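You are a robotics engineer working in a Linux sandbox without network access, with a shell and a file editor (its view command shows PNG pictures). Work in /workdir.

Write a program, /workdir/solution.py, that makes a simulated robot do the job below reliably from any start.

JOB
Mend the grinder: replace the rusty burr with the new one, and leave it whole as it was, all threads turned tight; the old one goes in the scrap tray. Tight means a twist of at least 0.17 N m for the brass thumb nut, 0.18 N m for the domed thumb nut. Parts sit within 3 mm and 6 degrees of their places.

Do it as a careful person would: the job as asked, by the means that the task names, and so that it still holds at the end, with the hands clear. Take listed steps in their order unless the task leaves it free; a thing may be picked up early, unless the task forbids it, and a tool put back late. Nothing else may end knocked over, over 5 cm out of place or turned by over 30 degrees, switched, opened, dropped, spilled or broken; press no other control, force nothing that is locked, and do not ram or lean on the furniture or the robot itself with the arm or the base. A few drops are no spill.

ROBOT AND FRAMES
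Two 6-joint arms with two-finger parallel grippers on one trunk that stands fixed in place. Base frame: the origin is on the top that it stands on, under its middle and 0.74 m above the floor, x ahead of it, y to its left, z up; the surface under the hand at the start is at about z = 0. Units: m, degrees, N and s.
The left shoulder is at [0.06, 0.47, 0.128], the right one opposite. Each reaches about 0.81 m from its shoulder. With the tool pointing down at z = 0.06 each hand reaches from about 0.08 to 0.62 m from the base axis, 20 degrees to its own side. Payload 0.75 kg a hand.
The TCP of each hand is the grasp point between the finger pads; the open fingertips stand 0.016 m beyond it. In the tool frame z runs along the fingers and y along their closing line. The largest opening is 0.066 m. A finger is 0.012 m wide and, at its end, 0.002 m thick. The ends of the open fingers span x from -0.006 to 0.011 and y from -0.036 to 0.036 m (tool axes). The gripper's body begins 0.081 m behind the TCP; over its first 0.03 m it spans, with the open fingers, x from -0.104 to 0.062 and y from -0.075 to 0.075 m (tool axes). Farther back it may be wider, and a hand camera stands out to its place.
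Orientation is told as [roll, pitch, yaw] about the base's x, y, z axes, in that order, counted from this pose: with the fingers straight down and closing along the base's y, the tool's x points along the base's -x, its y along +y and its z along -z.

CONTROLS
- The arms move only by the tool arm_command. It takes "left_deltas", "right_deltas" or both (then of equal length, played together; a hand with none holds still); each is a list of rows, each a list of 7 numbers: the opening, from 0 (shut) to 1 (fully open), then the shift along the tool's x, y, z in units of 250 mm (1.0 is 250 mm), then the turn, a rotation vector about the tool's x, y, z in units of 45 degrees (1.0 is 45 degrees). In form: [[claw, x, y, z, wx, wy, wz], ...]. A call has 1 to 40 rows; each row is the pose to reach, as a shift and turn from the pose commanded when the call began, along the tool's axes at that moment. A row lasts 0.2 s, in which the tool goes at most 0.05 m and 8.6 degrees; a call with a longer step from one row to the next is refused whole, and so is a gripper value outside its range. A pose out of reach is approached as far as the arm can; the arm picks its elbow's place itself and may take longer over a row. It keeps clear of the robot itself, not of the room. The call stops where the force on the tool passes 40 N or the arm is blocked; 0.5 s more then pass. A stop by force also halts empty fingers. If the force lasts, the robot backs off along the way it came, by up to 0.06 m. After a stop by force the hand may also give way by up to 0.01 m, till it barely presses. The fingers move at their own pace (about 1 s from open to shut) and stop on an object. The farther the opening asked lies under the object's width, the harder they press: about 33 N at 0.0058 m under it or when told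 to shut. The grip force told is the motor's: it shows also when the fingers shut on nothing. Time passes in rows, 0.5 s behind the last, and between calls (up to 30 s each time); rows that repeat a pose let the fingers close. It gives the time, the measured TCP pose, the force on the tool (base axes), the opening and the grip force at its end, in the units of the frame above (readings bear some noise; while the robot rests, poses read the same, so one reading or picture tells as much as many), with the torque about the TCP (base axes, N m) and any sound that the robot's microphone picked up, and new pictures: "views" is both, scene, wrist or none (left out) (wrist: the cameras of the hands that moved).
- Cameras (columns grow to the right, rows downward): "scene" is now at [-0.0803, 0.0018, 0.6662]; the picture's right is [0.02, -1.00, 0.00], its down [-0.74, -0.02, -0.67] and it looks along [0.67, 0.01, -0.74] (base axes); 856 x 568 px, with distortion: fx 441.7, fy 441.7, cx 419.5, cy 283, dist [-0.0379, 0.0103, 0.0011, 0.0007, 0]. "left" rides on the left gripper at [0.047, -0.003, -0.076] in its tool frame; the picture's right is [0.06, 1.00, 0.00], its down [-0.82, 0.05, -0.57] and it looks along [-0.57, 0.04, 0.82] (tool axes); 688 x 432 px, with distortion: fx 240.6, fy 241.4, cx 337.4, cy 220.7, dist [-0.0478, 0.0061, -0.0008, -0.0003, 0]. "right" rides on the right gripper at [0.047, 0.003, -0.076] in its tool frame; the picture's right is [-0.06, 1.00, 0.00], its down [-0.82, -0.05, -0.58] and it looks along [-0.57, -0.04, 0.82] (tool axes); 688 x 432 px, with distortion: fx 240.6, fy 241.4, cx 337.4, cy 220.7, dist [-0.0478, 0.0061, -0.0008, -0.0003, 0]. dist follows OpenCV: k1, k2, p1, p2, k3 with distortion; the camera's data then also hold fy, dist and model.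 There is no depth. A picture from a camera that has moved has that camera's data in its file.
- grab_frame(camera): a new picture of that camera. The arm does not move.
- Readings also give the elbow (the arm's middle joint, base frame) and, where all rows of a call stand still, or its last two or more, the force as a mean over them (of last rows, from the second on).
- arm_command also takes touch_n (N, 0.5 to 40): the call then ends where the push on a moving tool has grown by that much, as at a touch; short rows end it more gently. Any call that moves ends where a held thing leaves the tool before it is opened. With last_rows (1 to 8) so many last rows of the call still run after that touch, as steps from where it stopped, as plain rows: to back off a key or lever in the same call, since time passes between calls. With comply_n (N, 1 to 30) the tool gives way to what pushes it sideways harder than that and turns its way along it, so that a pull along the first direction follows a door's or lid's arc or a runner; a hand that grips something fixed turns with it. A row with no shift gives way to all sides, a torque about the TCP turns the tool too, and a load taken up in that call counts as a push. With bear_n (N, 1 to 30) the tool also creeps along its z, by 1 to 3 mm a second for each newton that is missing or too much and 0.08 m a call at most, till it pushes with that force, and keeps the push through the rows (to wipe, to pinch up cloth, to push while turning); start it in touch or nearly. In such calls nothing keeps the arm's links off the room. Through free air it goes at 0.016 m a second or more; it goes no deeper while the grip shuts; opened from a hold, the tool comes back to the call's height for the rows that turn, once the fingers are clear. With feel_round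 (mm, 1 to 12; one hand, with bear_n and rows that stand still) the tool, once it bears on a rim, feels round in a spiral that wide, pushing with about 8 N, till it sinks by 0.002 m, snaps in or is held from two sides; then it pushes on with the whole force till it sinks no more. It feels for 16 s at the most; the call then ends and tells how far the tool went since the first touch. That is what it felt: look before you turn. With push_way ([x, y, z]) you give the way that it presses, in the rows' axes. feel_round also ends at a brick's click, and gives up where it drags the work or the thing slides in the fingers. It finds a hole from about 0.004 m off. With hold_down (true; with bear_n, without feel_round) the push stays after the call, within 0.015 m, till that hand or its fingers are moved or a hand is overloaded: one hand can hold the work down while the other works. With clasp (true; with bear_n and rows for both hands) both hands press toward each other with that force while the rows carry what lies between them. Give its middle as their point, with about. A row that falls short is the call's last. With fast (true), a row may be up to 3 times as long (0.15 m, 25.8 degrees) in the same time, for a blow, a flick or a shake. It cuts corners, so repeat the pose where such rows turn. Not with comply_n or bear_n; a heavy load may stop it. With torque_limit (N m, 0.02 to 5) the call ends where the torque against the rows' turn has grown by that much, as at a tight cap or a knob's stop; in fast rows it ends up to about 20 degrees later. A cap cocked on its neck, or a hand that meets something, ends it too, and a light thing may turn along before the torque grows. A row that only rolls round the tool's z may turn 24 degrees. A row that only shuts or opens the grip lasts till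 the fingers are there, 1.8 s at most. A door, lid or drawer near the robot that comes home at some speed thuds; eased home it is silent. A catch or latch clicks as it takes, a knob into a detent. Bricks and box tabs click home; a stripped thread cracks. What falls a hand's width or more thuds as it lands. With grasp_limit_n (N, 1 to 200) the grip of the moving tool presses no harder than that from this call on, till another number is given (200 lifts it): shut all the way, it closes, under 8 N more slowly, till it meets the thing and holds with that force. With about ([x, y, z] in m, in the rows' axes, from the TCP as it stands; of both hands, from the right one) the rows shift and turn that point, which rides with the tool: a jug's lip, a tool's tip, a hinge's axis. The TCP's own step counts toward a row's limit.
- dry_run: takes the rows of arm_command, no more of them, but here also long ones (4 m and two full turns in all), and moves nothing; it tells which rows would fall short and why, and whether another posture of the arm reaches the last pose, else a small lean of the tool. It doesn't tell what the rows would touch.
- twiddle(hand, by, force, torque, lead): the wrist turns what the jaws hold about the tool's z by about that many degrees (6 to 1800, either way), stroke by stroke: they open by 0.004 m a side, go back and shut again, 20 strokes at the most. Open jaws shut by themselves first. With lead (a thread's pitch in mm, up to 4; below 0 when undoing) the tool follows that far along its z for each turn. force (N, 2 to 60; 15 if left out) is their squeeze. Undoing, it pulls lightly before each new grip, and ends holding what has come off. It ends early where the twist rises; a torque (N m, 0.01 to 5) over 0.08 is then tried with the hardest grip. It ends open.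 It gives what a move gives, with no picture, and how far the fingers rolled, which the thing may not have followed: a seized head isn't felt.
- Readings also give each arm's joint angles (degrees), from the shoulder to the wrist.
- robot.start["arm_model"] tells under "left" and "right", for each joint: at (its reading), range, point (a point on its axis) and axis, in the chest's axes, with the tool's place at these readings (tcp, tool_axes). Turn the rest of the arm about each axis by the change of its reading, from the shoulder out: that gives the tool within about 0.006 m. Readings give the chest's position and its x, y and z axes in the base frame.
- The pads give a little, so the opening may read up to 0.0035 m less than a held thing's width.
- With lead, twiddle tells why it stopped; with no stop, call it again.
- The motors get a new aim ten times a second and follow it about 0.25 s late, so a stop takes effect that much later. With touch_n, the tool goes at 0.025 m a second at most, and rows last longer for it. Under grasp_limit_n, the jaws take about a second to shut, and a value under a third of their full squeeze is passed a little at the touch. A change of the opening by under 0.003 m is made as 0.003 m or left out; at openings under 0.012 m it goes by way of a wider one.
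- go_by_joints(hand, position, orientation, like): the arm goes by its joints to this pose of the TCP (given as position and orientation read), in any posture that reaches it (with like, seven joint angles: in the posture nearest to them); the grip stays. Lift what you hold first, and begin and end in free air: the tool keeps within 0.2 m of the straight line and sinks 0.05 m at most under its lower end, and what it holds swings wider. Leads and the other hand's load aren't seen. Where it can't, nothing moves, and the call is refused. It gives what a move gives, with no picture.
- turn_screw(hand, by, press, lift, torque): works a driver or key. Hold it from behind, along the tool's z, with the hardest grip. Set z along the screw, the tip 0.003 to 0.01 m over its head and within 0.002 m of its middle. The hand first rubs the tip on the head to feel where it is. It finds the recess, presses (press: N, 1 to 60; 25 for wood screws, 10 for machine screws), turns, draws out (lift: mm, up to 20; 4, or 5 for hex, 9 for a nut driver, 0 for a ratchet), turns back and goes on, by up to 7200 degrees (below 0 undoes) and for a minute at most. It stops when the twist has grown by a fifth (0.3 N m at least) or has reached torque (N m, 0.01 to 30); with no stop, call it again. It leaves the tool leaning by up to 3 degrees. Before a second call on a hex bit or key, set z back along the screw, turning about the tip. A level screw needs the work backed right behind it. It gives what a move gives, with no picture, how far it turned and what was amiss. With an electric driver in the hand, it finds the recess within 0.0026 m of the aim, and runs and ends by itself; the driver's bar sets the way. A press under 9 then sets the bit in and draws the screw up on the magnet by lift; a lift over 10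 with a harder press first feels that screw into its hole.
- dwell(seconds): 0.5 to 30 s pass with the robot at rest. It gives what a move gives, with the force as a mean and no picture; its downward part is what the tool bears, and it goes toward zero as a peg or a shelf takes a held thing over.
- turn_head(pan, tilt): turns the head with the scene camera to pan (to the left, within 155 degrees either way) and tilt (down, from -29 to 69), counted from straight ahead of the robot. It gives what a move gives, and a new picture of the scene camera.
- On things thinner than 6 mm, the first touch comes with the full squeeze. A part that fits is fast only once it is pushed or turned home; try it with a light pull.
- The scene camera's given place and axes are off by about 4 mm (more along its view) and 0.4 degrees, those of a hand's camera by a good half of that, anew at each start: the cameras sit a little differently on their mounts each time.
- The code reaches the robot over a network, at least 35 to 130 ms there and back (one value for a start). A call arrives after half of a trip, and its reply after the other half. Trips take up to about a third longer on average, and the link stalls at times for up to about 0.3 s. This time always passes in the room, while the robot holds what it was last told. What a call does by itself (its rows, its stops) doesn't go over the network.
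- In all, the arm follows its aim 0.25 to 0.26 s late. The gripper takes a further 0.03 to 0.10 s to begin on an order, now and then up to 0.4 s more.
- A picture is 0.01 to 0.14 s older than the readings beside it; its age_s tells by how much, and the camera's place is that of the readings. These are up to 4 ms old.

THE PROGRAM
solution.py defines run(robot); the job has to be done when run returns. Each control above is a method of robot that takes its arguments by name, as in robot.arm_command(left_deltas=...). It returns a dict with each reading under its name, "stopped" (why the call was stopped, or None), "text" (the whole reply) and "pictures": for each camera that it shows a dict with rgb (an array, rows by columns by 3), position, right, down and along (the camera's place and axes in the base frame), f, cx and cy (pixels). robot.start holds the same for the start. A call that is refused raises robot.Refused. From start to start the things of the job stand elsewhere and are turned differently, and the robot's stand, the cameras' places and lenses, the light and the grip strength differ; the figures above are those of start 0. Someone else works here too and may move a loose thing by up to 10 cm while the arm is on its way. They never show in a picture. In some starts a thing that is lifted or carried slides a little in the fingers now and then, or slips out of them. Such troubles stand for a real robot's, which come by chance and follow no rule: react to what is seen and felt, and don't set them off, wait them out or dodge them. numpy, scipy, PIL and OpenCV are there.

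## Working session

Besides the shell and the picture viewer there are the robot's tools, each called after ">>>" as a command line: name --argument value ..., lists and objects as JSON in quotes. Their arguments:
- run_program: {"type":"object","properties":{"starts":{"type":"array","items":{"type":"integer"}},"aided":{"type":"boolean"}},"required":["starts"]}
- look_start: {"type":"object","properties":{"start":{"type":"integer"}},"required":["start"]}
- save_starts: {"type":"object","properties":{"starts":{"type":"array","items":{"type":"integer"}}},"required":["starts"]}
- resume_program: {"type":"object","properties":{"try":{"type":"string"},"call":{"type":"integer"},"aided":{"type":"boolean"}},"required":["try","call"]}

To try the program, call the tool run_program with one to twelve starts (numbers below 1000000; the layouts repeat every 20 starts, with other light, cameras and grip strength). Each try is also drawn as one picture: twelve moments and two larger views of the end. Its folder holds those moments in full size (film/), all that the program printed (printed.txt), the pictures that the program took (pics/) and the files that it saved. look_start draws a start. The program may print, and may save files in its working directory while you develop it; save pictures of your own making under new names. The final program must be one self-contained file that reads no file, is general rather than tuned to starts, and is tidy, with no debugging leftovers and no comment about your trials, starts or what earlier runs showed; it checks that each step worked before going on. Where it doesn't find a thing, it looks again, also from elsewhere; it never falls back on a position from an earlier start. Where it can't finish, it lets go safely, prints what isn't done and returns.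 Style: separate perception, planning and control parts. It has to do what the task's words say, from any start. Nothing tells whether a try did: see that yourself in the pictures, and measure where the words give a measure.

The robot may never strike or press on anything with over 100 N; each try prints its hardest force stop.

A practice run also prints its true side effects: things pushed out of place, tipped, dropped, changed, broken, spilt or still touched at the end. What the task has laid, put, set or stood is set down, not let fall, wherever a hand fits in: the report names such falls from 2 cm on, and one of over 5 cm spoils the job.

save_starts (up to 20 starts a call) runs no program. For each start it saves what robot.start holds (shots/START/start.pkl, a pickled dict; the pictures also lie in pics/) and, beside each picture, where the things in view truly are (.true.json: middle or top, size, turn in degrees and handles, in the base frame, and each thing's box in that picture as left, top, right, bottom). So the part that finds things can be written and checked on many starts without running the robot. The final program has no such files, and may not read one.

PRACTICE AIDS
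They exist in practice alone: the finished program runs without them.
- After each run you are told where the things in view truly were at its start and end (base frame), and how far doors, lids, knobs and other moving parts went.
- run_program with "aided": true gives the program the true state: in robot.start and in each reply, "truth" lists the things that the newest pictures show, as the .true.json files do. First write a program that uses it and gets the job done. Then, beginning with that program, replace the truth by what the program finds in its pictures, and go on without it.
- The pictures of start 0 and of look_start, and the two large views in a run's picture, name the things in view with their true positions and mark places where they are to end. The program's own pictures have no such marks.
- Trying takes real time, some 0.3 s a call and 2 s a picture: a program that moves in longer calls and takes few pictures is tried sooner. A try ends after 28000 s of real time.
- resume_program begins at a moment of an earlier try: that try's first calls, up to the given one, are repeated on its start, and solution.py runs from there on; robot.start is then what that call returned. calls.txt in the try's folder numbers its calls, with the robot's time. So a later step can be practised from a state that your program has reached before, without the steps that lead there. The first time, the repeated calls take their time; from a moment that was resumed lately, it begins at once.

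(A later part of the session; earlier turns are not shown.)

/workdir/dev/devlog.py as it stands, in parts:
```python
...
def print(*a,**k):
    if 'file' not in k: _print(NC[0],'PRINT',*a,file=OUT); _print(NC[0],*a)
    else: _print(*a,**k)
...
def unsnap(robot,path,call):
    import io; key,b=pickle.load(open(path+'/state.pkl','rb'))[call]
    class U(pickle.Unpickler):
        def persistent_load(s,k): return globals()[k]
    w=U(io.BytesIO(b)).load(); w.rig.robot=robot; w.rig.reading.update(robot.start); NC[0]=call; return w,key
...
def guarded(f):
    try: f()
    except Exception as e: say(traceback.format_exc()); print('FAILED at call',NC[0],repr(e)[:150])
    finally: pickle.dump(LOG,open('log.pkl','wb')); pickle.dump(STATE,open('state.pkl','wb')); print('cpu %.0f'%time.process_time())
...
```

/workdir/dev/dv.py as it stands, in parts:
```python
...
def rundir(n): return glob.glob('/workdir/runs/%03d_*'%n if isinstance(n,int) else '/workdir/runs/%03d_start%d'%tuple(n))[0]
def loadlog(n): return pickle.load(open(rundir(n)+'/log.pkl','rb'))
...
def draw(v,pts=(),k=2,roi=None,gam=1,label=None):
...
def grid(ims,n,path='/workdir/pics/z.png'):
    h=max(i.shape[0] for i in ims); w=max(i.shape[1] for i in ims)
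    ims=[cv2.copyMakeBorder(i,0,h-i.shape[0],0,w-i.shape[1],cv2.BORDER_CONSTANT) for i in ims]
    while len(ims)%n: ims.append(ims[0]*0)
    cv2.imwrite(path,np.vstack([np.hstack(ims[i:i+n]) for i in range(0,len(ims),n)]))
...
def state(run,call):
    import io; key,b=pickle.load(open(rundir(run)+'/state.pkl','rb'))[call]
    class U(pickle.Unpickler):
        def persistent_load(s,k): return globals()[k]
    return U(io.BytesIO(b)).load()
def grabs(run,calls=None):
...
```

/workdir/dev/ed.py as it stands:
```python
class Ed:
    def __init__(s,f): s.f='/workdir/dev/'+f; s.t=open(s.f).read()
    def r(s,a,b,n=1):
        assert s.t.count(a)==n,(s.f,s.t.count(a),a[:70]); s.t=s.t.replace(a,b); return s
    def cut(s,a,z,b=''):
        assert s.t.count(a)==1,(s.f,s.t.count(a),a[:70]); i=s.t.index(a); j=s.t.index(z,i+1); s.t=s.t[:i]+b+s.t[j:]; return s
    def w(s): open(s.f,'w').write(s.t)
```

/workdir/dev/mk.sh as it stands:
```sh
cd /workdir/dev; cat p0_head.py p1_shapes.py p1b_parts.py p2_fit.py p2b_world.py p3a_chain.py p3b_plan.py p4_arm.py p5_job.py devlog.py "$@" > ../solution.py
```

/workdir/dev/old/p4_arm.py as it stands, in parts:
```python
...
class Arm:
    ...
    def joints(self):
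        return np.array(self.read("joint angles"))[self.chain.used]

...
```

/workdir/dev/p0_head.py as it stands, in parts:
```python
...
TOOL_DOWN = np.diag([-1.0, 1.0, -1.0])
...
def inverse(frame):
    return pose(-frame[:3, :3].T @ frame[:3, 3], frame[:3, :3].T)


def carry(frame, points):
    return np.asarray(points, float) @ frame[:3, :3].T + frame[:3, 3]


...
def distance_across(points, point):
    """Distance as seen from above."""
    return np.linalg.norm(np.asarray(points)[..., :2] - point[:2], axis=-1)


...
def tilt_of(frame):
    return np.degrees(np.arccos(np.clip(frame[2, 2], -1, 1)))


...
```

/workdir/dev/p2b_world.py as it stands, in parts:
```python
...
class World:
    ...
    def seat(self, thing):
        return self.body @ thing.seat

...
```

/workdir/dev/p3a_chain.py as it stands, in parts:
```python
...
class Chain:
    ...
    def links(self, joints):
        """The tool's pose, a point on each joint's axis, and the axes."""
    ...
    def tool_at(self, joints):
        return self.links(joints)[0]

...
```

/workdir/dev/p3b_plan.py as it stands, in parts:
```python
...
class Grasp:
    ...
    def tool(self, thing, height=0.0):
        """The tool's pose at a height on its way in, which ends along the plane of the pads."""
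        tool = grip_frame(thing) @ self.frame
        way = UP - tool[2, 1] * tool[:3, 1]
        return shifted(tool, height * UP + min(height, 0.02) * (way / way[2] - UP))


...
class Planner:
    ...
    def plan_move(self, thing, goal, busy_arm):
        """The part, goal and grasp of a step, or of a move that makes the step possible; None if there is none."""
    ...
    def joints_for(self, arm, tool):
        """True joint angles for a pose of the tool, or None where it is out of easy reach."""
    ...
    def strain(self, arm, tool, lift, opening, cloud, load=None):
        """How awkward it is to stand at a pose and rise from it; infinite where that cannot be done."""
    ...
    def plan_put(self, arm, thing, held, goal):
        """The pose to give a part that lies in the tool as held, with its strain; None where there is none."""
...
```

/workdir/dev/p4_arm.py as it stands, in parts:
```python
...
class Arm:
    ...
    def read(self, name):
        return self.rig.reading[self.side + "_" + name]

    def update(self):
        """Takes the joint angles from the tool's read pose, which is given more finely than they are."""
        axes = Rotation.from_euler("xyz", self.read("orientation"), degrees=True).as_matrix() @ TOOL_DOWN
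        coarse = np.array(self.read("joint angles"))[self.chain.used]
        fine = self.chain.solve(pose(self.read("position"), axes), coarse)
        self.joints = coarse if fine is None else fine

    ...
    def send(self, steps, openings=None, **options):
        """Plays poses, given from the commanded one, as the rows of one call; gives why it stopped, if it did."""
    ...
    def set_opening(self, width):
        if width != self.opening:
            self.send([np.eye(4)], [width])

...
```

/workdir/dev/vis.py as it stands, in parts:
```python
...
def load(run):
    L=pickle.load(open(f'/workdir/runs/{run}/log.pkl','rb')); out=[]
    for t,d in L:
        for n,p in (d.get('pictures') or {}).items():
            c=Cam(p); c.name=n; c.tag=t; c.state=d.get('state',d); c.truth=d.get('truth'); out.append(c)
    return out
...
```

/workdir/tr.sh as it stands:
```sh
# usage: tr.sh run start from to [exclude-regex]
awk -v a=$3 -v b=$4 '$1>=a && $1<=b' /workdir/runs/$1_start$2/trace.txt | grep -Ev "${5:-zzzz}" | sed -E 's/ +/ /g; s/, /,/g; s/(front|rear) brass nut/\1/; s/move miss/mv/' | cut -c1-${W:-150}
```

```bash
cd /workdir/dev; export OMP_NUM_THREADS=1 OPENBLAS_NUM_THREADS=1; cat > t62.py <<'E'
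from dv import *
run=(33,11); L=loadlog(run)
for l in L:
    if l[0]=='arm_command' and 400<=l[3]<=408: d=l[2]; print(l[3],d['t'],d['right_position'],d['right_orientation'],d['right_wrist_force'],d['right_joint angles'],d['left_position'],d['right_elbow'])
V=grabs(run,[392,402,409])
for v in V: print(v.i,[(t['name'],t['centre'],t['tilt']) for t in v.d['truth'] if t['name'] in('rusty burr','coffee grinder','iron hopper')])
grid([draw(v,k=.8,gam=.6) for v in V],3)
E
python t62.py; grep -E "^40[2-8] " ../runs/033_start11/trace.txt | cut -c1-330 | grep ">>"; grep -n -i -E "stop" ../runs/033_start11/calls.txt | head -3
```

```text
400 704.5 [0.2826, 0.0618, 0.2173] [-0.3, -24.5, 88.6] [-4.5, -10.3, -10.7] [63.9, 30.4, 0.0, 51.5, 10.0, 75.8, -25.2] [0.2563, 0.4732, 0.2877] [0.149, -0.2878, 0.3569]
401 705.8 [0.2828, 0.0629, 0.2445] [-0.3, -24.5, 88.7] [-4.5, -8.7, -10.9] [63.9, 32.4, 0.0, 42.8, 9.8, 82.4, -24.1] [0.2563, 0.4732, 0.2877] [0.1529, -0.28, 0.3489]
403 709.0 [0.2955, 0.0378, 0.1882] [3.4, -18.3, 88.2] [-5.0, -8.3, -9.6] [61.1, 32.0, 0.0, 52.8, 11.3, 80.5, -28.1] [0.2563, 0.4732, 0.2877] [0.1612, -0.287, 0.3511]
404 710.1 [0.2958, 0.0397, 0.1986] [3.5, -17.8, 88.2] [-3.9, -8.5, -9.3] [61.2, 33.4, 0.0, 48.5, 11.2, 84.0, -27.4] [0.2563, 0.4732, 0.2877] [0.163, -0.2821, 0.3459]
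405 710.9 [0.2955, 0.0389, 0.1956] [3.6, -17.4, 88.7] [6.2, 11.9, -2.8] [61.3, 33.4, 0.0, 48.8, 11.2, 83.9, -27.9] [0.2563, 0.4732, 0.2877] [0.163, -0.2811, 0.346]
406 711.9 [0.2944, 0.0378, 0.202] [3.6, -18.3, 88.2] [6.2, 11.9, -3.3] [61.2, 32.4, 0.0, 49.7, 11.5, 83.3, -27.5] [0.2563, 0.4732, 0.2877] [0.162, -0.2851, 0.3498]
407 715.1 [0.2877, -0.0596, 0.2122] [1.0, -25.1, 89.8] [4.1, 15.0, -2.3] [54.7, 7.9, 0.0, 86.7, 16.3, 66.0, -39.5] [0.2563, 0.4732, 0.2877] [0.1179, -0.3878, 0.4171]
408 716.9 [0.2948, -0.1411, 0.1302] [-4.1, -25.0, 89.1] [-3.2, -8.8, 10.9] [48.1, -1.2, 0.0, 114.4, 17.9, 46.3, -50.2] [0.2563, 0.4732, 0.2877] [0.095, -0.4299, 0.4291]
392 [('iron hopper', [0.293, 0.058, 0.124], 0), ('rusty burr', [0.293, 0.058, 0.115], 0), ('coffee grinder', [0.293, 0.058, 0.092], 0)]
402 [('iron hopper', [0.293, 0.057, 0.21], 0), ('rusty burr', [0.293, 0.057, 0.115], 0), ('coffee grinder', [0.293, 0.057, 0.092], 0)]
409 [('iron hopper', [0.299, -0.128, 0.114], 79), ('rusty burr', [0.292, -0.081, 0.124], 67), ('coffee grinder', [0.292, -0.059, 0.115], 67)]
403    >> stops so far: 1, the hardest at 40 N | stopped in row 4 (right hand): the force on the tool passed its limit at 40 N (the readings are from after the stop); the commanded pose is now the measured one
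404    >> stops so far: 1, the hardest at 40 N
405    >> stops so far: 1, the hardest at 40 N
406    >> stops so far: 1, the hardest at 40 N
407    >> stops so far: 1, the hardest at 40 N
408    >> stops so far: 1, the hardest at 40 N
```

View /workdir/pics/z.png

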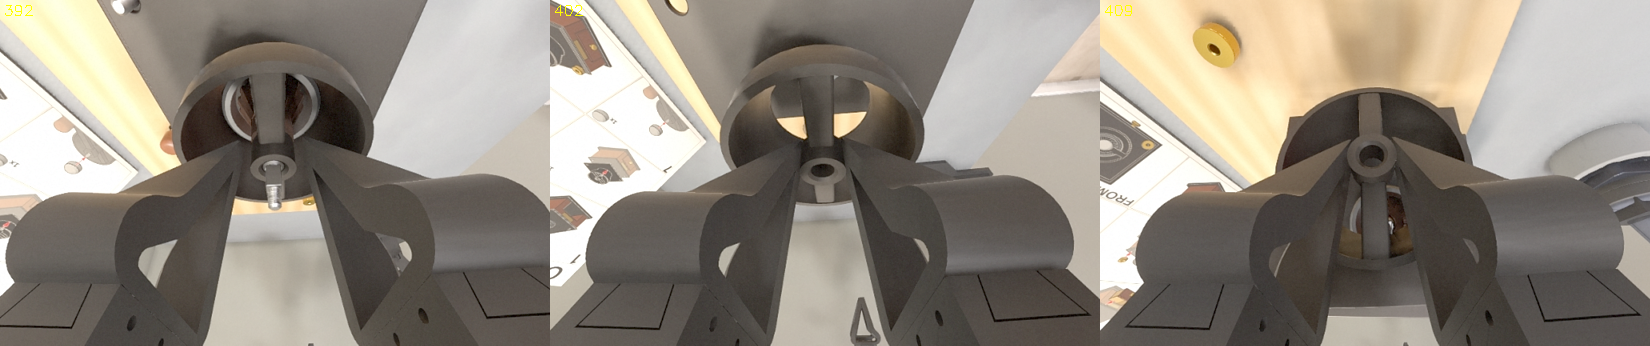

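```bash
cd /workdir/dev; sed -n 400,405p ../runs/033_start11/calls.txt | cut -c1-100; cat > e_sh.py <<'E'

def run(robot):
    w,key=unsnap(robot,'/workdir/runs/033_start11',403); a=w.arms[1]; a.update(); a.lead=np.zeros(6); NC[0]=402
    def go():
        q0=a.joints.copy(); cmd=q0.copy()
        for i in range(10):
            new=cmd+[0,-0.4,0,0,0,0]; s=a.send([inverse(a.chain.tool_at(cmd))@a.chain.tool_at(new)]); cmd=new
            print(i,(a.joints-q0).round(2).tolist(),a.read('wrist_force'),s)
            if s: break
    guarded(go)
E
sh mk.sh e_sh.py
```

```text
400 704.5 s arm_command
401 705.8 s arm_command
402 705.9 s grab_frame
403 709.0 s arm_command
404 710.1 s arm_command
405 710.9 s arm_command
```

>>> resume_program --try "033_start11" --call 402 --aided true

```text
start 11: the program ran to its end; ended at 714 s after 10 calls; force stops 0; side effects: cm hopper is still touched; picture: runs/034_start11/film.png
truly, at the start (base frame, m): grounds drawer middle [0.271, 0.06, 0.045], turned -90.0 degrees; burr middle [0.32, 0.22, 0.03], turned -80.0 degrees; iron hopper middle [0.295, 0.06, 0.124], turned -90.0 degrees; crank middle [0.295, 0.017, 0.169], turned -90.0 degrees; brass thumb nut middle [0.238, 0.117, 0.109], turned -90.0 degrees; brass thumb nut middle [0.352, 0.003, 0.109], turned -90.0 degrees; domed thumb nut middle [0.295, 0.06, 0.173], turned -90.0 degrees; rusty burr middle [0.295, 0.06, 0.115], turned -90.0 degrees; scrap top [0.28, -0.365, 0.004], turned -90.0 degrees; coffee grinder middle [0.295, 0.06, 0.092], turned -90.0 degrees; grinder parts board middle [0.355, 0.06, 0.006], turned -90.0 degrees; scrap tray middle [0.28, -0.365, 0.011], turned -90.0 degrees; grinder leaflet middle [0.649, 0.027, 0.133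], turned -87.0 degrees
truly, at the end (base frame, m): grounds drawer middle [0.27, 0.058, 0.045], turned -92.0 degrees; burr middle [0.319, 0.22, 0.03], turned -81.0 degrees; iron hopper middle [0.292, 0.055, 0.233], turned -93.0 degrees; crank middle [0.422, 0.181, 0.03], turned -90.0 degrees; brass thumb nut middle [0.237, 0.343, 0.02], turned -86.0 degrees; brass thumb nut middle [0.409, -0.171, 0.02], turned 178.0 degrees; domed thumb nut middle [0.24, 0.262, 0.022], turned -16.0 degrees; rusty burr middle [0.293, 0.057, 0.115], turned -92.0 degrees; scrap top [0.28, -0.365, 0.004], turned -90.0 degrees; coffee grinder middle [0.293, 0.057, 0.092], turned -92.0 degrees; grinder parts board middle [0.355, 0.06, 0.006], turned -90.0 degrees; grinder leaflet middle [0.649, 0.027, 0.133], turned -87.0 degrees
403 0 [-0.01, 0.38, -1.58, 0.04, 1.1, -0.08] [-4.7, -9.6, -10.9] None
404 1 [0.01, 0.44, -1.71, 0.01, 0.83, -0.14] [3.5, 6.5, -1.6] None
405 2 [-0.01, 0.22, -1.61, 0.07, 1.19, -0.24] [-3.9, -6.2, -10.9] None
406 3 [0.0, 0.27, -1.75, 0.01, 1.25, -0.29] [-1.4, -4.1, -10.7] None
407 4 [-0.02, 0.41, -1.52, -0.01, 0.76, -0.2] [4.9, 9.4, -2.3] None
408 5 [-0.02, 0.34, -1.79, -0.1, 1.28, -0.12] [-0.4, 0.2, -9.8] None
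409 6 [-0.03, 0.31, -1.8, -0.06, 1.34, -0.23] [0.5, 3.5, -8.7] None
410 7 [-0.01, -0.2, -1.79, -0.11, 1.38, -0.29] [1.0, 1.7, -9.2] None
411 8 [-0.14, -0.77, -1.82, 0.31, 1.29, -0.25] [6.0, 11.6, -1.3] None
412 9 [-0.14, -1.28, -1.91, 0.26, 0.98, -0.31] [6.5, 13.7, 0.8] None
412 cpu 1
```

```bash
cd /workdir/dev; export OMP_NUM_THREADS=1 OPENBLAS_NUM_THREADS=1; grep ">>" ../runs/034_start11/trace.txt | head -3; python - <<'E'
from dv import *
for l in loadlog((34,11)):
    d=l[2]; print(l[3],d['t'],np.round(np.array(l[1]['right_deltas'][0])*[1,250,250,250,45,45,45],2),d['right_position'],d['right_orientation'],d['right_ft_torque'])
for l in loadlog((33,11)):
    if l[0]=='arm_command' and 393<=l[3]<=401:  d=l[2]; print(l[3],d['t'],np.round(np.array(l[1]['right_deltas'][-1])*[1,250,250,250,45,45,45],2),d['right_position'],d['right_orientation'],d['right_wrist_force'])
E
```

```text
403 706.7 [ 0.   -0.98  0.33 -3.97  0.15 -0.36 -0.07] [0.2828, 0.0628, 0.2492] [-0.4, -24.6, 89.0] [0.17, -0.06, -0.02]
404 707.4 [ 0.   -0.98  0.33 -3.97  0.15 -0.36 -0.07] [0.2833, 0.0639, 0.2498] [-0.6, -24.9, 89.1] [-0.11, 0.06, 0.04]
405 708.2 [ 0.   -0.98  0.33 -3.97  0.15 -0.36 -0.07] [0.2825, 0.0623, 0.2509] [-0.5, -24.7, 89.2] [0.15, -0.07, 0.0]
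406 708.9 [ 0.   -0.98  0.33 -3.97  0.15 -0.36 -0.07] [0.2826, 0.0624, 0.2512] [-0.6, -24.7, 89.3] [0.08, -0.05, -0.01]
407 709.7 [ 0.   -0.98  0.33 -3.97  0.15 -0.36 -0.07] [0.2836, 0.0636, 0.2489] [-0.6, -24.8, 89.1] [-0.02, 0.06, 0.05]
408 710.5 [ 0.   -0.98  0.33 -3.97  0.15 -0.36 -0.07] [0.2832, 0.0623, 0.2506] [-0.6, -24.6, 89.1] [0.11, -0.07, -0.02]
409 711.2 [ 0.   -0.98  0.33 -3.97  0.15 -0.36 -0.07] [0.2831, 0.0621, 0.2509] [-0.6, -24.6, 89.2] [0.16, -0.06, -0.03]
410 712.0 [ 0.   -0.98  0.33 -3.97  0.15 -0.36 -0.07] [0.2825, 0.061, 0.2559] [-0.9, -25.0, 89.4] [0.12, -0.07, 0.0]
411 712.8 [ 0.   -0.98  0.33 -3.97  0.15 -0.36 -0.07] [0.2819, 0.0602, 0.2622] [-0.8, -25.8, 89.3] [-0.18, 0.04, -0.06]
412 713.5 [ 0.   -0.98  0.33 -3.97  0.15 -0.36 -0.07] [0.2821, 0.06, 0.2683] [-1.3, -26.6, 89.5] [-0.19, 0.03, 0.03]
393 697.7 [ 0.47  5.11  1.21 14.02 -0.29  1.28  0.82] [0.2843, 0.064, 0.1602] [-0.5, -24.9, 88.5] [1.7, 1.0, 2.9]
394 698.5 [ 0.47  1.08 -0.94  1.28  0.05  0.1   0.13] [0.2848, 0.0639, 0.1582] [-0.5, -25.0, 88.1] [1.0, 3.2, 3.4]
395 699.2 [ 0.47 -3.74 -0.46 -7.51  0.3  -0.77 -0.07] [0.2841, 0.0635, 0.158] [-0.4, -24.7, 88.0] [-1.2, -2.1, -2.7]
396 700.2 [0. 0. 0. 0. 0. 0. 0.] [0.2847, 0.0633, 0.1582] [-0.4, -24.8, 88.1] [0.2, 2.8, 1.2]
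397 701.0 [  0.    -5.77  -0.15 -11.39   0.22  -0.83  -0.08] [0.2844, 0.0623, 0.1595] [-0.4, -24.5, 88.2] [-1.3, -1.2, -16.8]
398 701.7 [ 0.   -1.71  0.04 -3.61 -0.02 -0.    0.02] [0.2846, 0.0621, 0.1637] [-0.4, -24.3, 88.2] [-0.6, -1.7, -9.9]
399 703.1 [  0.    -6.15  -0.29 -13.32  -0.6    1.65  -0.07] [0.2841, 0.061, 0.1837] [0.0, -23.3, 88.2] [-3.1, -7.1, -8.5]
400 704.5 [  0.   -13.24   0.52 -27.32   0.12  -1.06  -0.4 ] [0.2826, 0.0618, 0.2173] [-0.3, -24.5, 88.6] [-4.5, -10.3, -10.7]
401 705.8 [  0.   -11.78  -1.26 -24.75  -0.11   0.15  -0.32] [0.2828, 0.0629, 0.2445] [-0.3, -24.5, 88.7] [-4.5, -8.7, -10.9]
```

```bash
cd /workdir/dev; cat > e_sh.py <<'E'

def run(robot):
    w,key=unsnap(robot,'/workdir/runs/033_start11',403); a=w.arms[1]; a.update(); a.lead=np.zeros(6); NC[0]=402
    def go():
        q0=a.joints.copy(); cmd=q0.copy(); print(q0.round(2).tolist())
        for d in (0,0,0,0,-1,0,0,-1,0,0,-1,0,-1,0,-1,0,1,0,1,0,1,0):
            new=cmd+[0,d,0,0,0,0]; s=a.send([inverse(a.chain.tool_at(cmd))@a.chain.tool_at(new)]); cmd=new
            print(d,(a.joints-q0)[[1,2,4]].round(2).tolist(),a.read('wrist_force'),a.read('position')[2],s or '')
            if s: break
        print(w.rig.reading['text'][:300])
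    guarded(go)
E
sh mk.sh e_sh.py
```

```text
(no output)
```

>>> resume_program --try "033_start11" --call 402 --aided true

```text
start 11: the program ran to its end; ended at 723 s after 22 calls; force stops 0; side effects: cm hopper is still touched; picture: runs/035_start11/film.png
truly, at the start (base frame, m): grounds drawer middle [0.271, 0.06, 0.045], turned -90.0 degrees; burr middle [0.32, 0.22, 0.03], turned -80.0 degrees; iron hopper middle [0.295, 0.06, 0.124], turned -90.0 degrees; crank middle [0.295, 0.017, 0.169], turned -90.0 degrees; brass thumb nut middle [0.238, 0.117, 0.109], turned -90.0 degrees; brass thumb nut middle [0.352, 0.003, 0.109], turned -90.0 degrees; domed thumb nut middle [0.295, 0.06, 0.173], turned -90.0 degrees; rusty burr middle [0.295, 0.06, 0.115], turned -90.0 degrees; scrap top [0.28, -0.365, 0.004], turned -90.0 degrees; coffee grinder middle [0.295, 0.06, 0.092], turned -90.0 degrees; grinder parts board middle [0.355, 0.06, 0.006], turned -90.0 degrees; scrap tray middle [0.28, -0.365, 0.011], turned -90.0 degrees; grinder leaflet middle [0.649, 0.027, 0.133], turned -87.0 degrees
truly, at the end (base frame, m): grounds drawer middle [0.27, 0.058, 0.045], turned -92.0 degrees; burr middle [0.319, 0.22, 0.03], turned -81.0 degrees; iron hopper middle [0.294, 0.054, 0.223], turned -93.0 degrees; crank middle [0.422, 0.181, 0.03], turned -90.0 degrees; brass thumb nut middle [0.237, 0.343, 0.02], turned -86.0 degrees; brass thumb nut middle [0.409, -0.171, 0.02], turned 178.0 degrees; domed thumb nut middle [0.24, 0.262, 0.022], turned -16.0 degrees; rusty burr middle [0.293, 0.057, 0.115], turned -92.0 degrees; scrap top [0.28, -0.365, 0.004], turned -90.0 degrees; coffee grinder middle [0.293, 0.057, 0.092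], turned -92.0 degrees; grinder parts board middle [0.355, 0.06, 0.006], turned -90.0 degrees; grinder leaflet middle [0.649, 0.027, 0.133], turned -87.0 degrees
402 [63.96, 32.5, 42.56, 9.77, 82.49, -24.06]
403 0 [0.0, 0.0, 0.0] [-3.4, -7.6, -9.7] 0.2445 
404 0 [0.0, 0.0, 0.0] [-4.4, -7.4, -8.8] 0.2445 
405 0 [0.0, 0.0, 0.0] [-3.5, -7.1, -8.7] 0.2445 
406 0 [0.0, 0.0, 0.0] [-3.9, -7.6, -10.0] 0.2445 
407 -1 [-0.2, -0.66, 0.66] [-3.0, -7.3, -10.3] 0.2499 
408 0 [-0.17, -0.77, 0.71] [-2.7, -5.2, -9.4] 0.2502 
409 0 [-0.17, -0.77, 0.71] [-2.3, -5.1, -9.1] 0.2502 
410 -1 [-0.07, -1.02, 0.6] [0.6, 1.3, -6.9] 0.2508 
411 0 [-0.07, -1.02, 0.6] [-0.2, 0.7, -7.3] 0.2508 
412 0 [-0.07, -1.02, 0.6] [0.4, 1.1, -7.1] 0.2508 
413 -1 [-0.27, -1.3, 0.98] [1.0, 0.9, -9.3] 0.2541 
414 0 [-0.24, -1.37, 1.04] [0.5, 1.1, -8.9] 0.2543 
415 -1 [-0.46, -1.52, 0.86] [7.2, 15.5, -1.6] 0.2577 
416 0 [-0.47, -1.49, 0.84] [5.6, 12.4, -4.5] 0.2576 
417 -1 [-0.48, -1.54, 1.09] [8.6, 16.9, -3.0] 0.2579 
418 0 [-0.45, -1.6, 1.11] [9.7, 20.5, -0.7] 0.2579 
419 1 [-0.38, -1.05, 0.51] [11.1, 21.7, 1.0] 0.2546 
420 0 [-0.37, -1.03, 0.48] [11.1, 21.7, 0.3] 0.2544 
421 1 [-0.86, -0.61, 0.26] [1.8, 4.2, -7.4] 0.257 
422 0 [-0.88, -0.57, 0.33] [1.5, 1.8, -8.7] 0.2568 
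423 1 [-0.75, -1.08, 0.76] [-1.5, -4.1, -9.3] 0.2581 
424 0 [-0.77, -1.05, 0.76] [-0.2, -3.9, -9.0] 0.2581 
424 t: 723.0
left_position: [0.2564, 0.4734, 0.2878]
left_orientation: [0.3, 0.7, -1.8]
left_wrist_force: [-1.4, -0.3, -2.9]
left_mean force: [-2.12, -0.22, -3.27]
left_ft_torque: [0.05, -0.13, -0.01]
left_grip_width: 0.0347
left_grip_force: 0.0
left_joint angles: [-0.6, -29.0, 0.0, 105.9, -0.4, 103.9, 
424 cpu 0
```

```bash
cd /workdir/dev; export OMP_NUM_THREADS=1 OPENBLAS_NUM_THREADS=1; ls ../runs/035_start11/film; cat > t63.py <<'E'
from dv import *
for d in sorted(glob.glob('/workdir/runs/0[23]*')):
    if not os.path.exists(d+'/log.pkl'): continue
    T=open(d+'/trace.txt').read().split('\n')
    if not any('TAKE hopper' in l for l in T): continue
    L={l[3]:l for l in pickle.load(open(d+'/log.pkl','rb')) if l[0]=='arm_command'}
    for i,l in enumerate(T):
        if 'BRING hopper aside' in l:
            t=T[i+1].split()
            if 'TAKE' not in t: continue
            side=t[3]; n=[int(x.split()[0]) for x in T[i:i+60] if ' load ' in x]
            if not n or n[0]+1 not in L or n[0]-1 not in L: continue
            a,b=L[n[0]-1][2],L[n[0]+1]; rows=np.array(b[1][side+'_deltas']); b=b[2]
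            print(d[-11:],side,t[5],'q',a[side+'_joint angles'][1],a[side+'_joint angles'][3],'->',b[side+'_joint angles'][1],b[side+'_joint angles'][3],a[side+'_wrist_force'],b[side+'_wrist_force'],len(rows),(b['stopped'] or '')[30:60])
E
python t63.py; python - <<'E'
from dv import *
F=sorted(glob.glob(rundir((35,11))+'/film/*'))
grid([cv2.imread(f) for f in (F[0],F[-2])],2)
E
```

```text
00_706s.png
01_706s.png
02_706s.png
03_706s.png
04_706s.png
05_706s.png
06_723s.png
07_723s.png
08_723s.png
09_723s.png
10_723s.png
11_723s.png
/020_start5 left 0 q 28.8 47.5 -> 28.9 45.9 [-3.9, 5.2, -9.2] [-3.8, 7.4, -9.4] 1 
022_start40 left 0 q 13.2 69.8 -> 10.6 73.7 [-2.1, 3.1, -8.5] [6.7, -4.8, -3.7] 7 
022_start42 left 0 q 22.5 56.1 -> 8.4 77.8 [-4.1, 5.9, -9.8] [4.1, -6.4, -3.3] 5 
022_start43 left 0 q 12.7 72.3 -> 7.8 71.3 [0.8, -1.4, -8.5] [1.3, -1.2, -9.0] 6 
022_start46 right 0 q 30.1 45.1 -> 14.5 68.0 [-4.3, -8.6, -10.9] [5.2, 7.4, -3.6] 5 
022_start48 left 0 q 15.2 68.8 -> 15.2 67.8 [0.3, -1.3, -8.9] [-2.6, 3.5, -9.3] 1 
022_start50 left 0 q 24.2 54.0 -> 22.0 51.0 [-3.7, 7.3, -10.5] [0.2, -1.3, -8.3] 6 
022_start51 left 0 q 25.6 52.5 -> 24.2 53.4 [-4.0, 8.0, -9.7] [8.0, -9.0, -2.5] 6 
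022_start54 left 0 q 23.2 56.2 -> 16.2 60.4 [-3.1, 8.0, -9.7] [6.9, -6.5, -3.4] 6 
022_start56 left 0 q 25.0 52.4 -> 10.1 75.2 [-4.2, 7.9, -9.9] [4.5, -7.0, -3.4] 5 
022_start59 left 0 q 26.2 51.1 -> 12.7 72.5 [-3.5, 7.8, -10.1] [6.5, -5.5, -3.6] 7 
/025_start1 right 10 q 33.9 38.1 -> 26.0 49.7 [-5.8, -9.8, -10.7] [8.1, 9.2, -1.8] 5 
025_start13 right 10 q 34.1 38.1 -> 27.7 42.2 [-5.6, -10.7, -10.6] [6.5, 10.9, -1.0] 4 
025_start15 left 0 q 25.1 51.7 -> 10.3 74.4 [-4.7, 8.2, -10.4] [4.3, -7.8, -3.4] 5 
/025_start4 left 0 q 25.6 52.1 -> 14.6 68.0 [-4.7, 8.6, -10.3] [5.6, -6.9, -2.3] 5 
/025_start5 left 0 q 29.5 46.0 -> 27.1 43.7 [-4.5, 7.9, -10.1] [5.5, -5.8, -4.5] 6 
/025_start7 left 0 q 26.5 51.0 -> 23.8 54.6 [-3.8, 7.0, -8.6] [8.5, -7.3, -1.3] 8 
/025_start9 left 0 q 24.3 54.5 -> 21.4 58.1 [-4.7, 6.8, -10.2] [8.1, -7.8, -2.7] 9 
/029_start1 right 1 q 17.9 88.4 -> 11.4 99.6 [0.6, 1.6, -8.5] [4.4, 4.0, -6.6] 6 
/030_start4 left 0 q -10.3 129.9 -> -14.5 129.3 [0.3, -0.4, -10.1] [0.2, -1.4, -9.9] 3 
031_start12 left 0 q 21.8 57.9 -> 12.8 64.8 [-0.8, 1.5, -7.7] [4.8, -6.7, -2.5] 5 
032_start15 left 0 q 25.9 51.4 -> 6.3 79.0 [-3.1, 8.3, -10.7] [5.5, -6.6, -3.3] 7 
032_start15 left 0 q 25.9 51.4 -> 6.3 79.0 [-3.1, 8.3, -10.7] [5.5, -6.6, -3.3] 7 
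/033_start0 left 0 q 12.8 70.0 -> 10.7 73.5 [-4.0, 4.6, -7.5] [7.0, -4.7, -2.3] 7 
/033_start0 left 0 q 10.5 101.6 -> 10.4 99.9 [2.6, -1.3, -9.1] [-2.8, 0.1, -8.5] 4 
033_start11 right 20 q 32.4 42.8 -> 32.0 52.8 [-4.5, -8.7, -10.9] [-5.0, -8.3, -9.6] 7  the force on the tool passed 
033_start14 left 0 q 23.1 55.5 -> 9.9 73.6 [-4.6, 7.2, -10.4] [6.5, -4.8, -2.9] 8 
/033_start2 left 0 q 23.6 55.1 -> 9.2 74.9 [-4.5, 7.1, -9.5] [4.8, -6.5, -3.3] 5 
/033_start3 left 0 q 12.9 72.0 -> 11.3 69.2 [0.5, -0.9, -8.8] [1.6, -2.8, -7.8] 4 
/033_start3 left 0 q 11.3 101.3 -> 4.4 108.3 [0.2, -1.2, -10.5] [5.5, -3.6, -6.8] 4 
/033_start6 right 0 q 30.3 44.4 -> 15.2 66.7 [-4.1, -8.6, -10.2] [4.8, 8.4, -2.7] 5 
/033_start6 right 0 q 4.6 112.6 -> -2.6 116.3 [1.0, 1.3, -10.1] [3.4, 5.2, -7.1] 3 
/033_start8 left 0 q 15.1 67.8 -> 8.8 76.7 [-1.8, 3.6, -9.5] [7.5, -4.9, -2.9] 8 
```

View /workdir/pics/z.png

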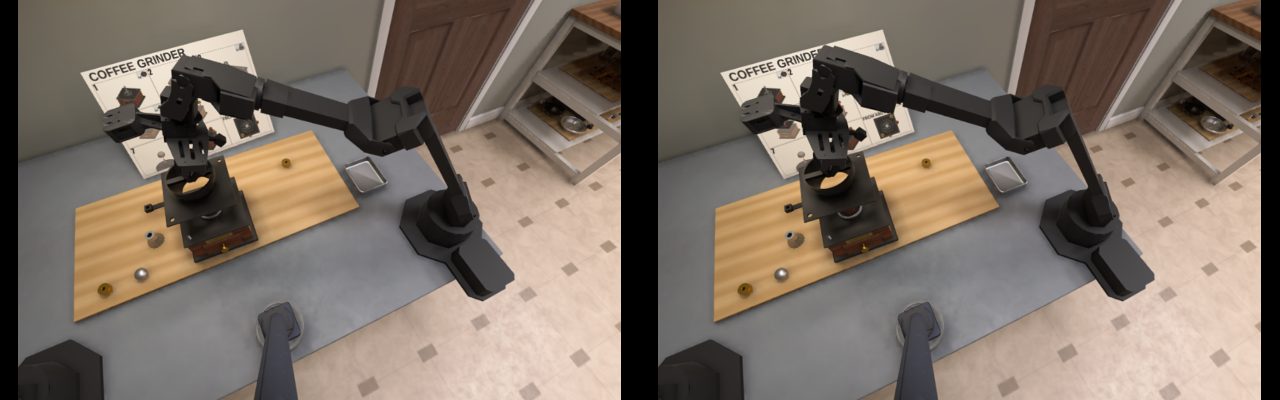

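```bash
cd /workdir/dev; cat > e_sh.py <<'E'

def run(robot):
    w,key=unsnap(robot,'/workdir/runs/033_start11',403); a=w.arms[1]; a.update(); a.lead=np.zeros(6); NC[0]=402
    def go():
        q0=a.joints.copy(); cmd=q0.copy(); print(q0.round(2).tolist())
        for d in (-2,-2,-2,-2,-2,2,2,2,2,2,'open',-2,-2,-2,2,2,2):
            if d=='open': a.set_opening(.04); d=0
            new=cmd+[0,d,0,0,0,0]; s=a.send([inverse(a.chain.tool_at(cmd))@a.chain.tool_at(cmd+(new-cmd)*k) for k in (.5,1)]); cmd=new
            print(d,(a.joints-q0)[[1,2,4]].round(2).tolist(),a.read('wrist_force'),a.read('position')[2],w.rig.reading['t'],(s or '')[:80])
            if s: cmd=a.joints.copy()
    guarded(go)
E
sh mk.sh e_sh.py
```

```text
(no output)
```

>>> resume_program --try "033_start11" --call 402 --aided true

```text
start 11: the program ran to its end; ended at 724 s after 18 calls; force stops 1, the hardest at 40 N; side effects: cm hopper is still touched; picture: runs/036_start11/film.png
truly, at the start (base frame, m): grounds drawer middle [0.271, 0.06, 0.045], turned -90.0 degrees; burr middle [0.32, 0.22, 0.03], turned -80.0 degrees; iron hopper middle [0.295, 0.06, 0.124], turned -90.0 degrees; crank middle [0.295, 0.017, 0.169], turned -90.0 degrees; brass thumb nut middle [0.238, 0.117, 0.109], turned -90.0 degrees; brass thumb nut middle [0.352, 0.003, 0.109], turned -90.0 degrees; domed thumb nut middle [0.295, 0.06, 0.173], turned -90.0 degrees; rusty burr middle [0.295, 0.06, 0.115], turned -90.0 degrees; scrap top [0.28, -0.365, 0.004], turned -90.0 degrees; coffee grinder middle [0.295, 0.06, 0.092], turned -90.0 degrees; grinder parts board middle [0.355, 0.06, 0.006], turned -90.0 degrees; scrap tray middle [0.28, -0.365, 0.011], turned -90.0 degrees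; grinder leaflet middle [0.649, 0.027, 0.133], turned -87.0 degrees
truly, at the end (base frame, m): grounds drawer middle [0.27, 0.058, 0.045], turned -92.0 degrees; burr middle [0.319, 0.22, 0.03], turned -81.0 degrees; iron hopper middle [0.296, 0.062, 0.159], turned -90.0 degrees; crank middle [0.422, 0.181, 0.03], turned -90.0 degrees; brass thumb nut middle [0.237, 0.343, 0.02], turned -86.0 degrees; brass thumb nut middle [0.409, -0.171, 0.02], turned 178.0 degrees; domed thumb nut middle [0.24, 0.262, 0.022], turned -16.0 degrees; rusty burr middle [0.293, 0.057, 0.115], turned -92.0 degrees; scrap top [0.28, -0.365, 0.004], turned -90.0 degrees; coffee grinder middle [0.293, 0.057, 0.092], turned -92.0 degrees; grinder parts board middle [0.355, 0.06, 0.006], turned -90.0 degrees; grinder leaflet middle [0.649, 0.027, 0.133], turned -87.0 degrees
402 [63.96, 32.5, 42.56, 9.77, 82.49, -24.06]
403 -2 [-0.03, -0.84, 0.73] [-1.1, -1.3, -8.8] 0.2491 706.9 
404 -2 [-0.05, -1.31, 0.76] [8.7, 18.6, -0.4] 0.2523 707.8 
405 -2 [0.03, -1.52, 0.9] [15.9, 32.3, 3.0] 0.2526 708.8 
406 -2 [-0.04, -0.75, 0.6] [-2.2, -4.7, -7.8] 0.2488 709.8 stopped in row 2 (right hand): the force on the tool passed its limit at 40 N (t
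407 -2 [-0.06, -0.77, 0.72] [5.8, 12.1, -1.6] 0.2489 710.8 
408 2 [-0.1, -0.4, 0.61] [-0.1, -0.5, -4.9] 0.2471 711.7 
409 2 [1.91, -0.4, 0.63] [-5.7, -9.5, -10.8] 0.2267 712.7 
410 2 [4.28, -0.83, 1.03] [-5.3, -11.1, -10.4] 0.205 713.6 
411 2 [5.55, -0.95, 0.75] [-0.8, -0.3, -2.3] 0.1931 714.6 
412 2 [5.95, -1.6, 0.67] [-1.9, -5.7, 13.9] 0.1931 715.6 
414 0 [7.4, -1.42, 0.54] [-0.3, -1.8, 0.4] 0.1772 717.7 
415 -2 [7.43, -1.74, 1.25] [0.0, -0.7, -3.4] 0.1781 718.7 
416 -2 [5.9, -1.96, 1.17] [2.6, 5.0, -1.5] 0.1954 719.6 
417 -2 [3.78, -1.93, 1.23] [2.3, 4.4, -0.6] 0.2167 720.6 
418 2 [3.74, -1.84, 1.02] [-1.8, -3.0, -0.2] 0.2169 721.5 
419 2 [5.45, -1.69, 0.83] [0.4, -0.2, 2.1] 0.1987 722.6 
420 2 [7.7, -1.36, 0.86] [-5.5, -10.6, -3.8] 0.1736 723.6 
420 cpu 0
```

```bash
cd /workdir/dev; export OMP_NUM_THREADS=1 OPENBLAS_NUM_THREADS=1; python - <<'E'
from ed import Ed
Ed('p3b_plan.py').r('''    def turning(self, arm, thing):
''','''    @staticmethod
    def burden(arm, tool, kind):
        """The strain of holding a heavy part far out, where the shoulder is too weak to raise it."""
        return 240 * kind.weight * max(0.0, distance_across(carry(tool, HAND_MIDDLE), arm.chain.shoulder) - 0.475)

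    def turning(self, arm, thing):
''').r('''HOVER = 0.045
''','''HAND_MIDDLE = np.array([0.0, 0.0, -0.135])
HOVER = 0.045
''').r('''            strain = price + self.strain(arm, frame @ inverse(held), lift, kind.opening, cloud, load)
''','''            strain = price + self.strain(arm, frame @ inverse(held), lift, kind.opening, cloud, load)
''').r('''        options = [(price + extra, frame) for price, place in places
''','''        options = [(price + extra + self.burden(arm, frame @ inverse(held), kind), frame) for price, place in places
''').r('''        options = [(self.strain(arm, grasp.tool(thing), lift, kind.opening, cloud), grasp) for grasp in grasps
                   if self.joints_for(arm, grasp.tool(thing, lift)) is not None]
''','''        options = [(self.strain(arm, grasp.tool(thing), lift, kind.opening, cloud)
                    + self.burden(arm, grasp.tool(thing), kind), grasp)
                   for grasp in grasps if self.joints_for(arm, grasp.tool(thing, lift)) is not None]
''').w()
Ed('p5_job.py').r('''            threaded = distance_across(position, seat[:3, 3]) < 0.01
''','''            threaded = distance_across(position, seat[:3, 3]) < 0.05
''').w()
E
cat > t64.py <<'E'
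from dv import *
for d in sorted(glob.glob('/workdir/runs/0[23]*')):
    if not os.path.exists(d+'/state.pkl') or d[14:17] not in('022','025','033'): continue
    run=(int(d[14:17]),int(d.split('start')[1])); S=pickle.load(open(d+'/state.pkl','rb'))
    c=[k for k,v in S.items() if v[0]==('hopper','aside')]
    if not c: continue
    w=state(run,c[0]); W=w.world; w.planner.turnings={}
    for t in W.things: t.__dict__.pop('buried',None)
    th,goal,g=w.planner.plan_move(W.hopper,'aside',w.busy); T=g.tool(th); put=w.planner.plan_put(g.arm,th,inverse(g.frame),goal)
    R=lambda T:round(float(distance_across(carry(T,HAND_MIDDLE),g.arm.chain.shoulder)),3)
    print(run,'y %.2f'%W.body[1,3],goal,g.arm.side,round(tilt_of(T[:3,:3]@TOOL_DOWN)),R(T),put[1][:3,3].round(2),R(put[1]@g.frame))
T,p,_=g.arm.chain.links(g.arm.joints); print(carry(inverse(T),p[4]))
E
python t64.py; W=170 sh ../tr.sh 033 10 75 100 "stops so far|fix|guess" | head -40
```

```text
(22, 40) y 0.11 aside left 0 0.427 [0.42 0.34 0.01] 0.383
(22, 42) y 0.06 aside left 0 0.467 [0.28 0.26 0.01] 0.304
(22, 43) y 0.11 aside left 0 0.427 [0.36 0.3  0.01] 0.345
(22, 46) y -0.04 aside right 10 0.47 [ 0.28 -0.24  0.01] 0.3
(22, 48) y 0.11 aside left 0 0.434 [0.4  0.3  0.01] 0.38
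(22, 50) y 0.06 aside left 0 0.475 [0.4  0.34 0.01] 0.364
(22, 51) y 0.05 aside left 0 0.478 [0.44 0.34 0.01] 0.402
(22, 54) y 0.06 aside left 0 0.47 [0.36 0.26 0.01] 0.366
(22, 56) y 0.06 aside left 0 0.474 [0.28 0.26 0.01] 0.304
(22, 59) y 0.05 aside left 0 0.48 [0.36 0.24 0.01] 0.378
(25, 1) y 0.01 aside left 20 0.476 [0.28 0.28 0.01] 0.261
(25, 12) y 0.07 aside left 0 0.465 [0.28 0.34 0.01] 0.256
(25, 13) y 0.01 aside left 20 0.476 [0.44 0.22 0.01] 0.43
(25, 15) y 0.06 aside left 0 0.473 [0.28 0.26 0.01] 0.304
(25, 4) y 0.06 aside left 0 0.476 [0.28 0.34 0.01] 0.256
(25, 5) y 0.05 aside left 0 0.484 [0.42 0.24 0.01] 0.427
(25, 7) y 0.05 aside left 0 0.479 [0.44 0.24 0.01] 0.444
(25, 9) y 0.06 aside left 0 0.471 [0.44 0.26 0.01] 0.434
(33, 0) y 0.11 aside left 0 0.428 [0.42 0.34 0.01] 0.383
(33, 11) y 0.05 aside left 0 0.478 [0.42 0.34 0.01] 0.383
(33, 14) y 0.06 aside left 0 0.47 [0.36 0.26 0.01] 0.366
(33, 2) y 0.06 aside left 0 0.469 [0.28 0.26 0.01] 0.304
(33, 3) y 0.11 aside left 0 0.425 [0.38 0.34 0.01] 0.345
(33, 6) y -0.04 aside right 10 0.467 [ 0.28 -0.24  0.01] 0.3
(33, 8) y 0.11 aside left 0 0.433 [0.38 0.3  0.01] 0.362
[-0.0002  0.     -0.1997]
75 PRINT Setback: the domed nut slipped out of the hand
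75 WITHDRAW
78 mv [-0.4,0.8,-1.5] p [278.7,130.5,210.8] F [-0.9,-1.5,-1.8] Tz 0.01 w 21.1/0
78 FIND domed nut ([278,131,164],1,166) t 167.3
79 travel left miss [-0.5,0.3,1.7] q [55.0,1.0,96.0,4.0,85.0,-3.0] p [259.0,163.6,193.9] F [2.5,-5.0,1.9] Tz -0.01 w 21.1/0
82 travel left miss [-1.7,2.4,-0.1] q [59.0,17.0,73.0,4.0,92.0,0.0] p [278.4,81.1,200.5] F [-3.5,4.8,-2.2] Tz 0.0 w 65.6/0
84 travel left miss [0.2,-2.9,-0.6] q [75.0,23.0,70.0,-25.0,97.0,107.0] p [248.6,55.7,189.6] F [0.5,0.3,0.9] Tz -0.07 w 65.6/0
85 recognise domed nut None TRUE d=[-235,-153,-25] tilt 30 yaw -45.0 at [0.235,0.153,0.025]
88 travel left miss [-1.5,-1.2,2.0] q [37.0,33.0,67.0,18.0,86.0,-112.0] p [414.9,122.6,98.0] F [1.6,-1.5,2.9] Tz -0.03 w 65.6/0
90 travel left miss [0.7,-1.3,-1.6] q [39.0,42.0,52.0,13.0,98.0,-138.0] p [419.6,112.3,94.4] F [-7.6,7.0,-1.4] Tz 0.03 w 65.6/0
91 recognise domed nut None TRUE d=[-235,-153,-25] tilt 30 yaw -45.0 at [0.235,0.153,0.025]
92 travel left miss [-0.3,3.0,-0.8] q [-4.0,-30.0,106.0,5.0,104.0,-1.0] p [259.4,472.9,289.2] F [3.1,-0.5,2.1] Tz -0.01 w 65.6/0
94 travel left miss [0.6,1.1,-8.9] q [59.0,47.0,19.0,3.0,117.0,2.0] p [317.5,5.3,207.8] F [-0.5,0.5,-0.1] Tz 0.03 w 65.6/0
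96 travel left miss [0.5,-0.3,7.5] q [44.0,58.0,2.0,39.0,122.0,-82.0] p [350.2,20.1,213.8] F [3.9,-5.7,3.3] Tz 0.05 w 65.6/0
97 recognise domed nut None TRUE d=[-235,-153,-25] tilt 30 yaw -45.0 at [0.235,0.153,0.025]
97 PRINT Setback: the robot refused a move: row 4 steps farther than a row can; nothing moved
97 WITHDRAW
99 >> left hand out of reach,approached as far as the arm can: row 2 (row 2: joint 3 at its end (1 is at the shoulder); short by 0.016 m and 3.0 degrees)
99 PRINT Setback: the left arm fell short of its aim
99 WITHDRAW
100 >> left hand out of reach,approached as far as the arm can: row 2 (row 2: joint 3 at its end (1 is at the shoulder); short by 0.012 m and 2.0 degrees)
100 PRINT Setback: the left arm fell short of its aim
100 WITHDRAW
100 PRINT Setback: the robot refused a move: row 5 steps farther than a row can; nothing moved
100 WITHDRAW
100 PRINT Setback: the robot refused a move: row 5 steps farther than a row can; nothing moved
100 WITHDRAW
100 PRINT Setback: the robot refused a move: row 5 steps farther than a row can; nothing moved
100 WITHDRAW
100 PRINT Setback: the robot refused a move: row 5 steps farther than a row can; nothing moved
100 WITHDRAW
100 PRINT Setback: the robot refused a move: row 5 steps farther than a row can; nothing moved
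100 WITHDRAW
100 PRINT Setback: the robot refused a move: row 5 steps farther than a row can; nothing moved
100 WITHDRAW
100 PRINT Setback: the robot refused a move: row 5 steps farther than a row can; nothing moved
100 WITHDRAW
100 PRINT Setback: the robot refused a move: row 5 steps farther than a row can; nothing moved
100 WITHDRAW
100 PRINT Setback: the robot refused a move: row 5 steps farther than a row can; nothing moved
```

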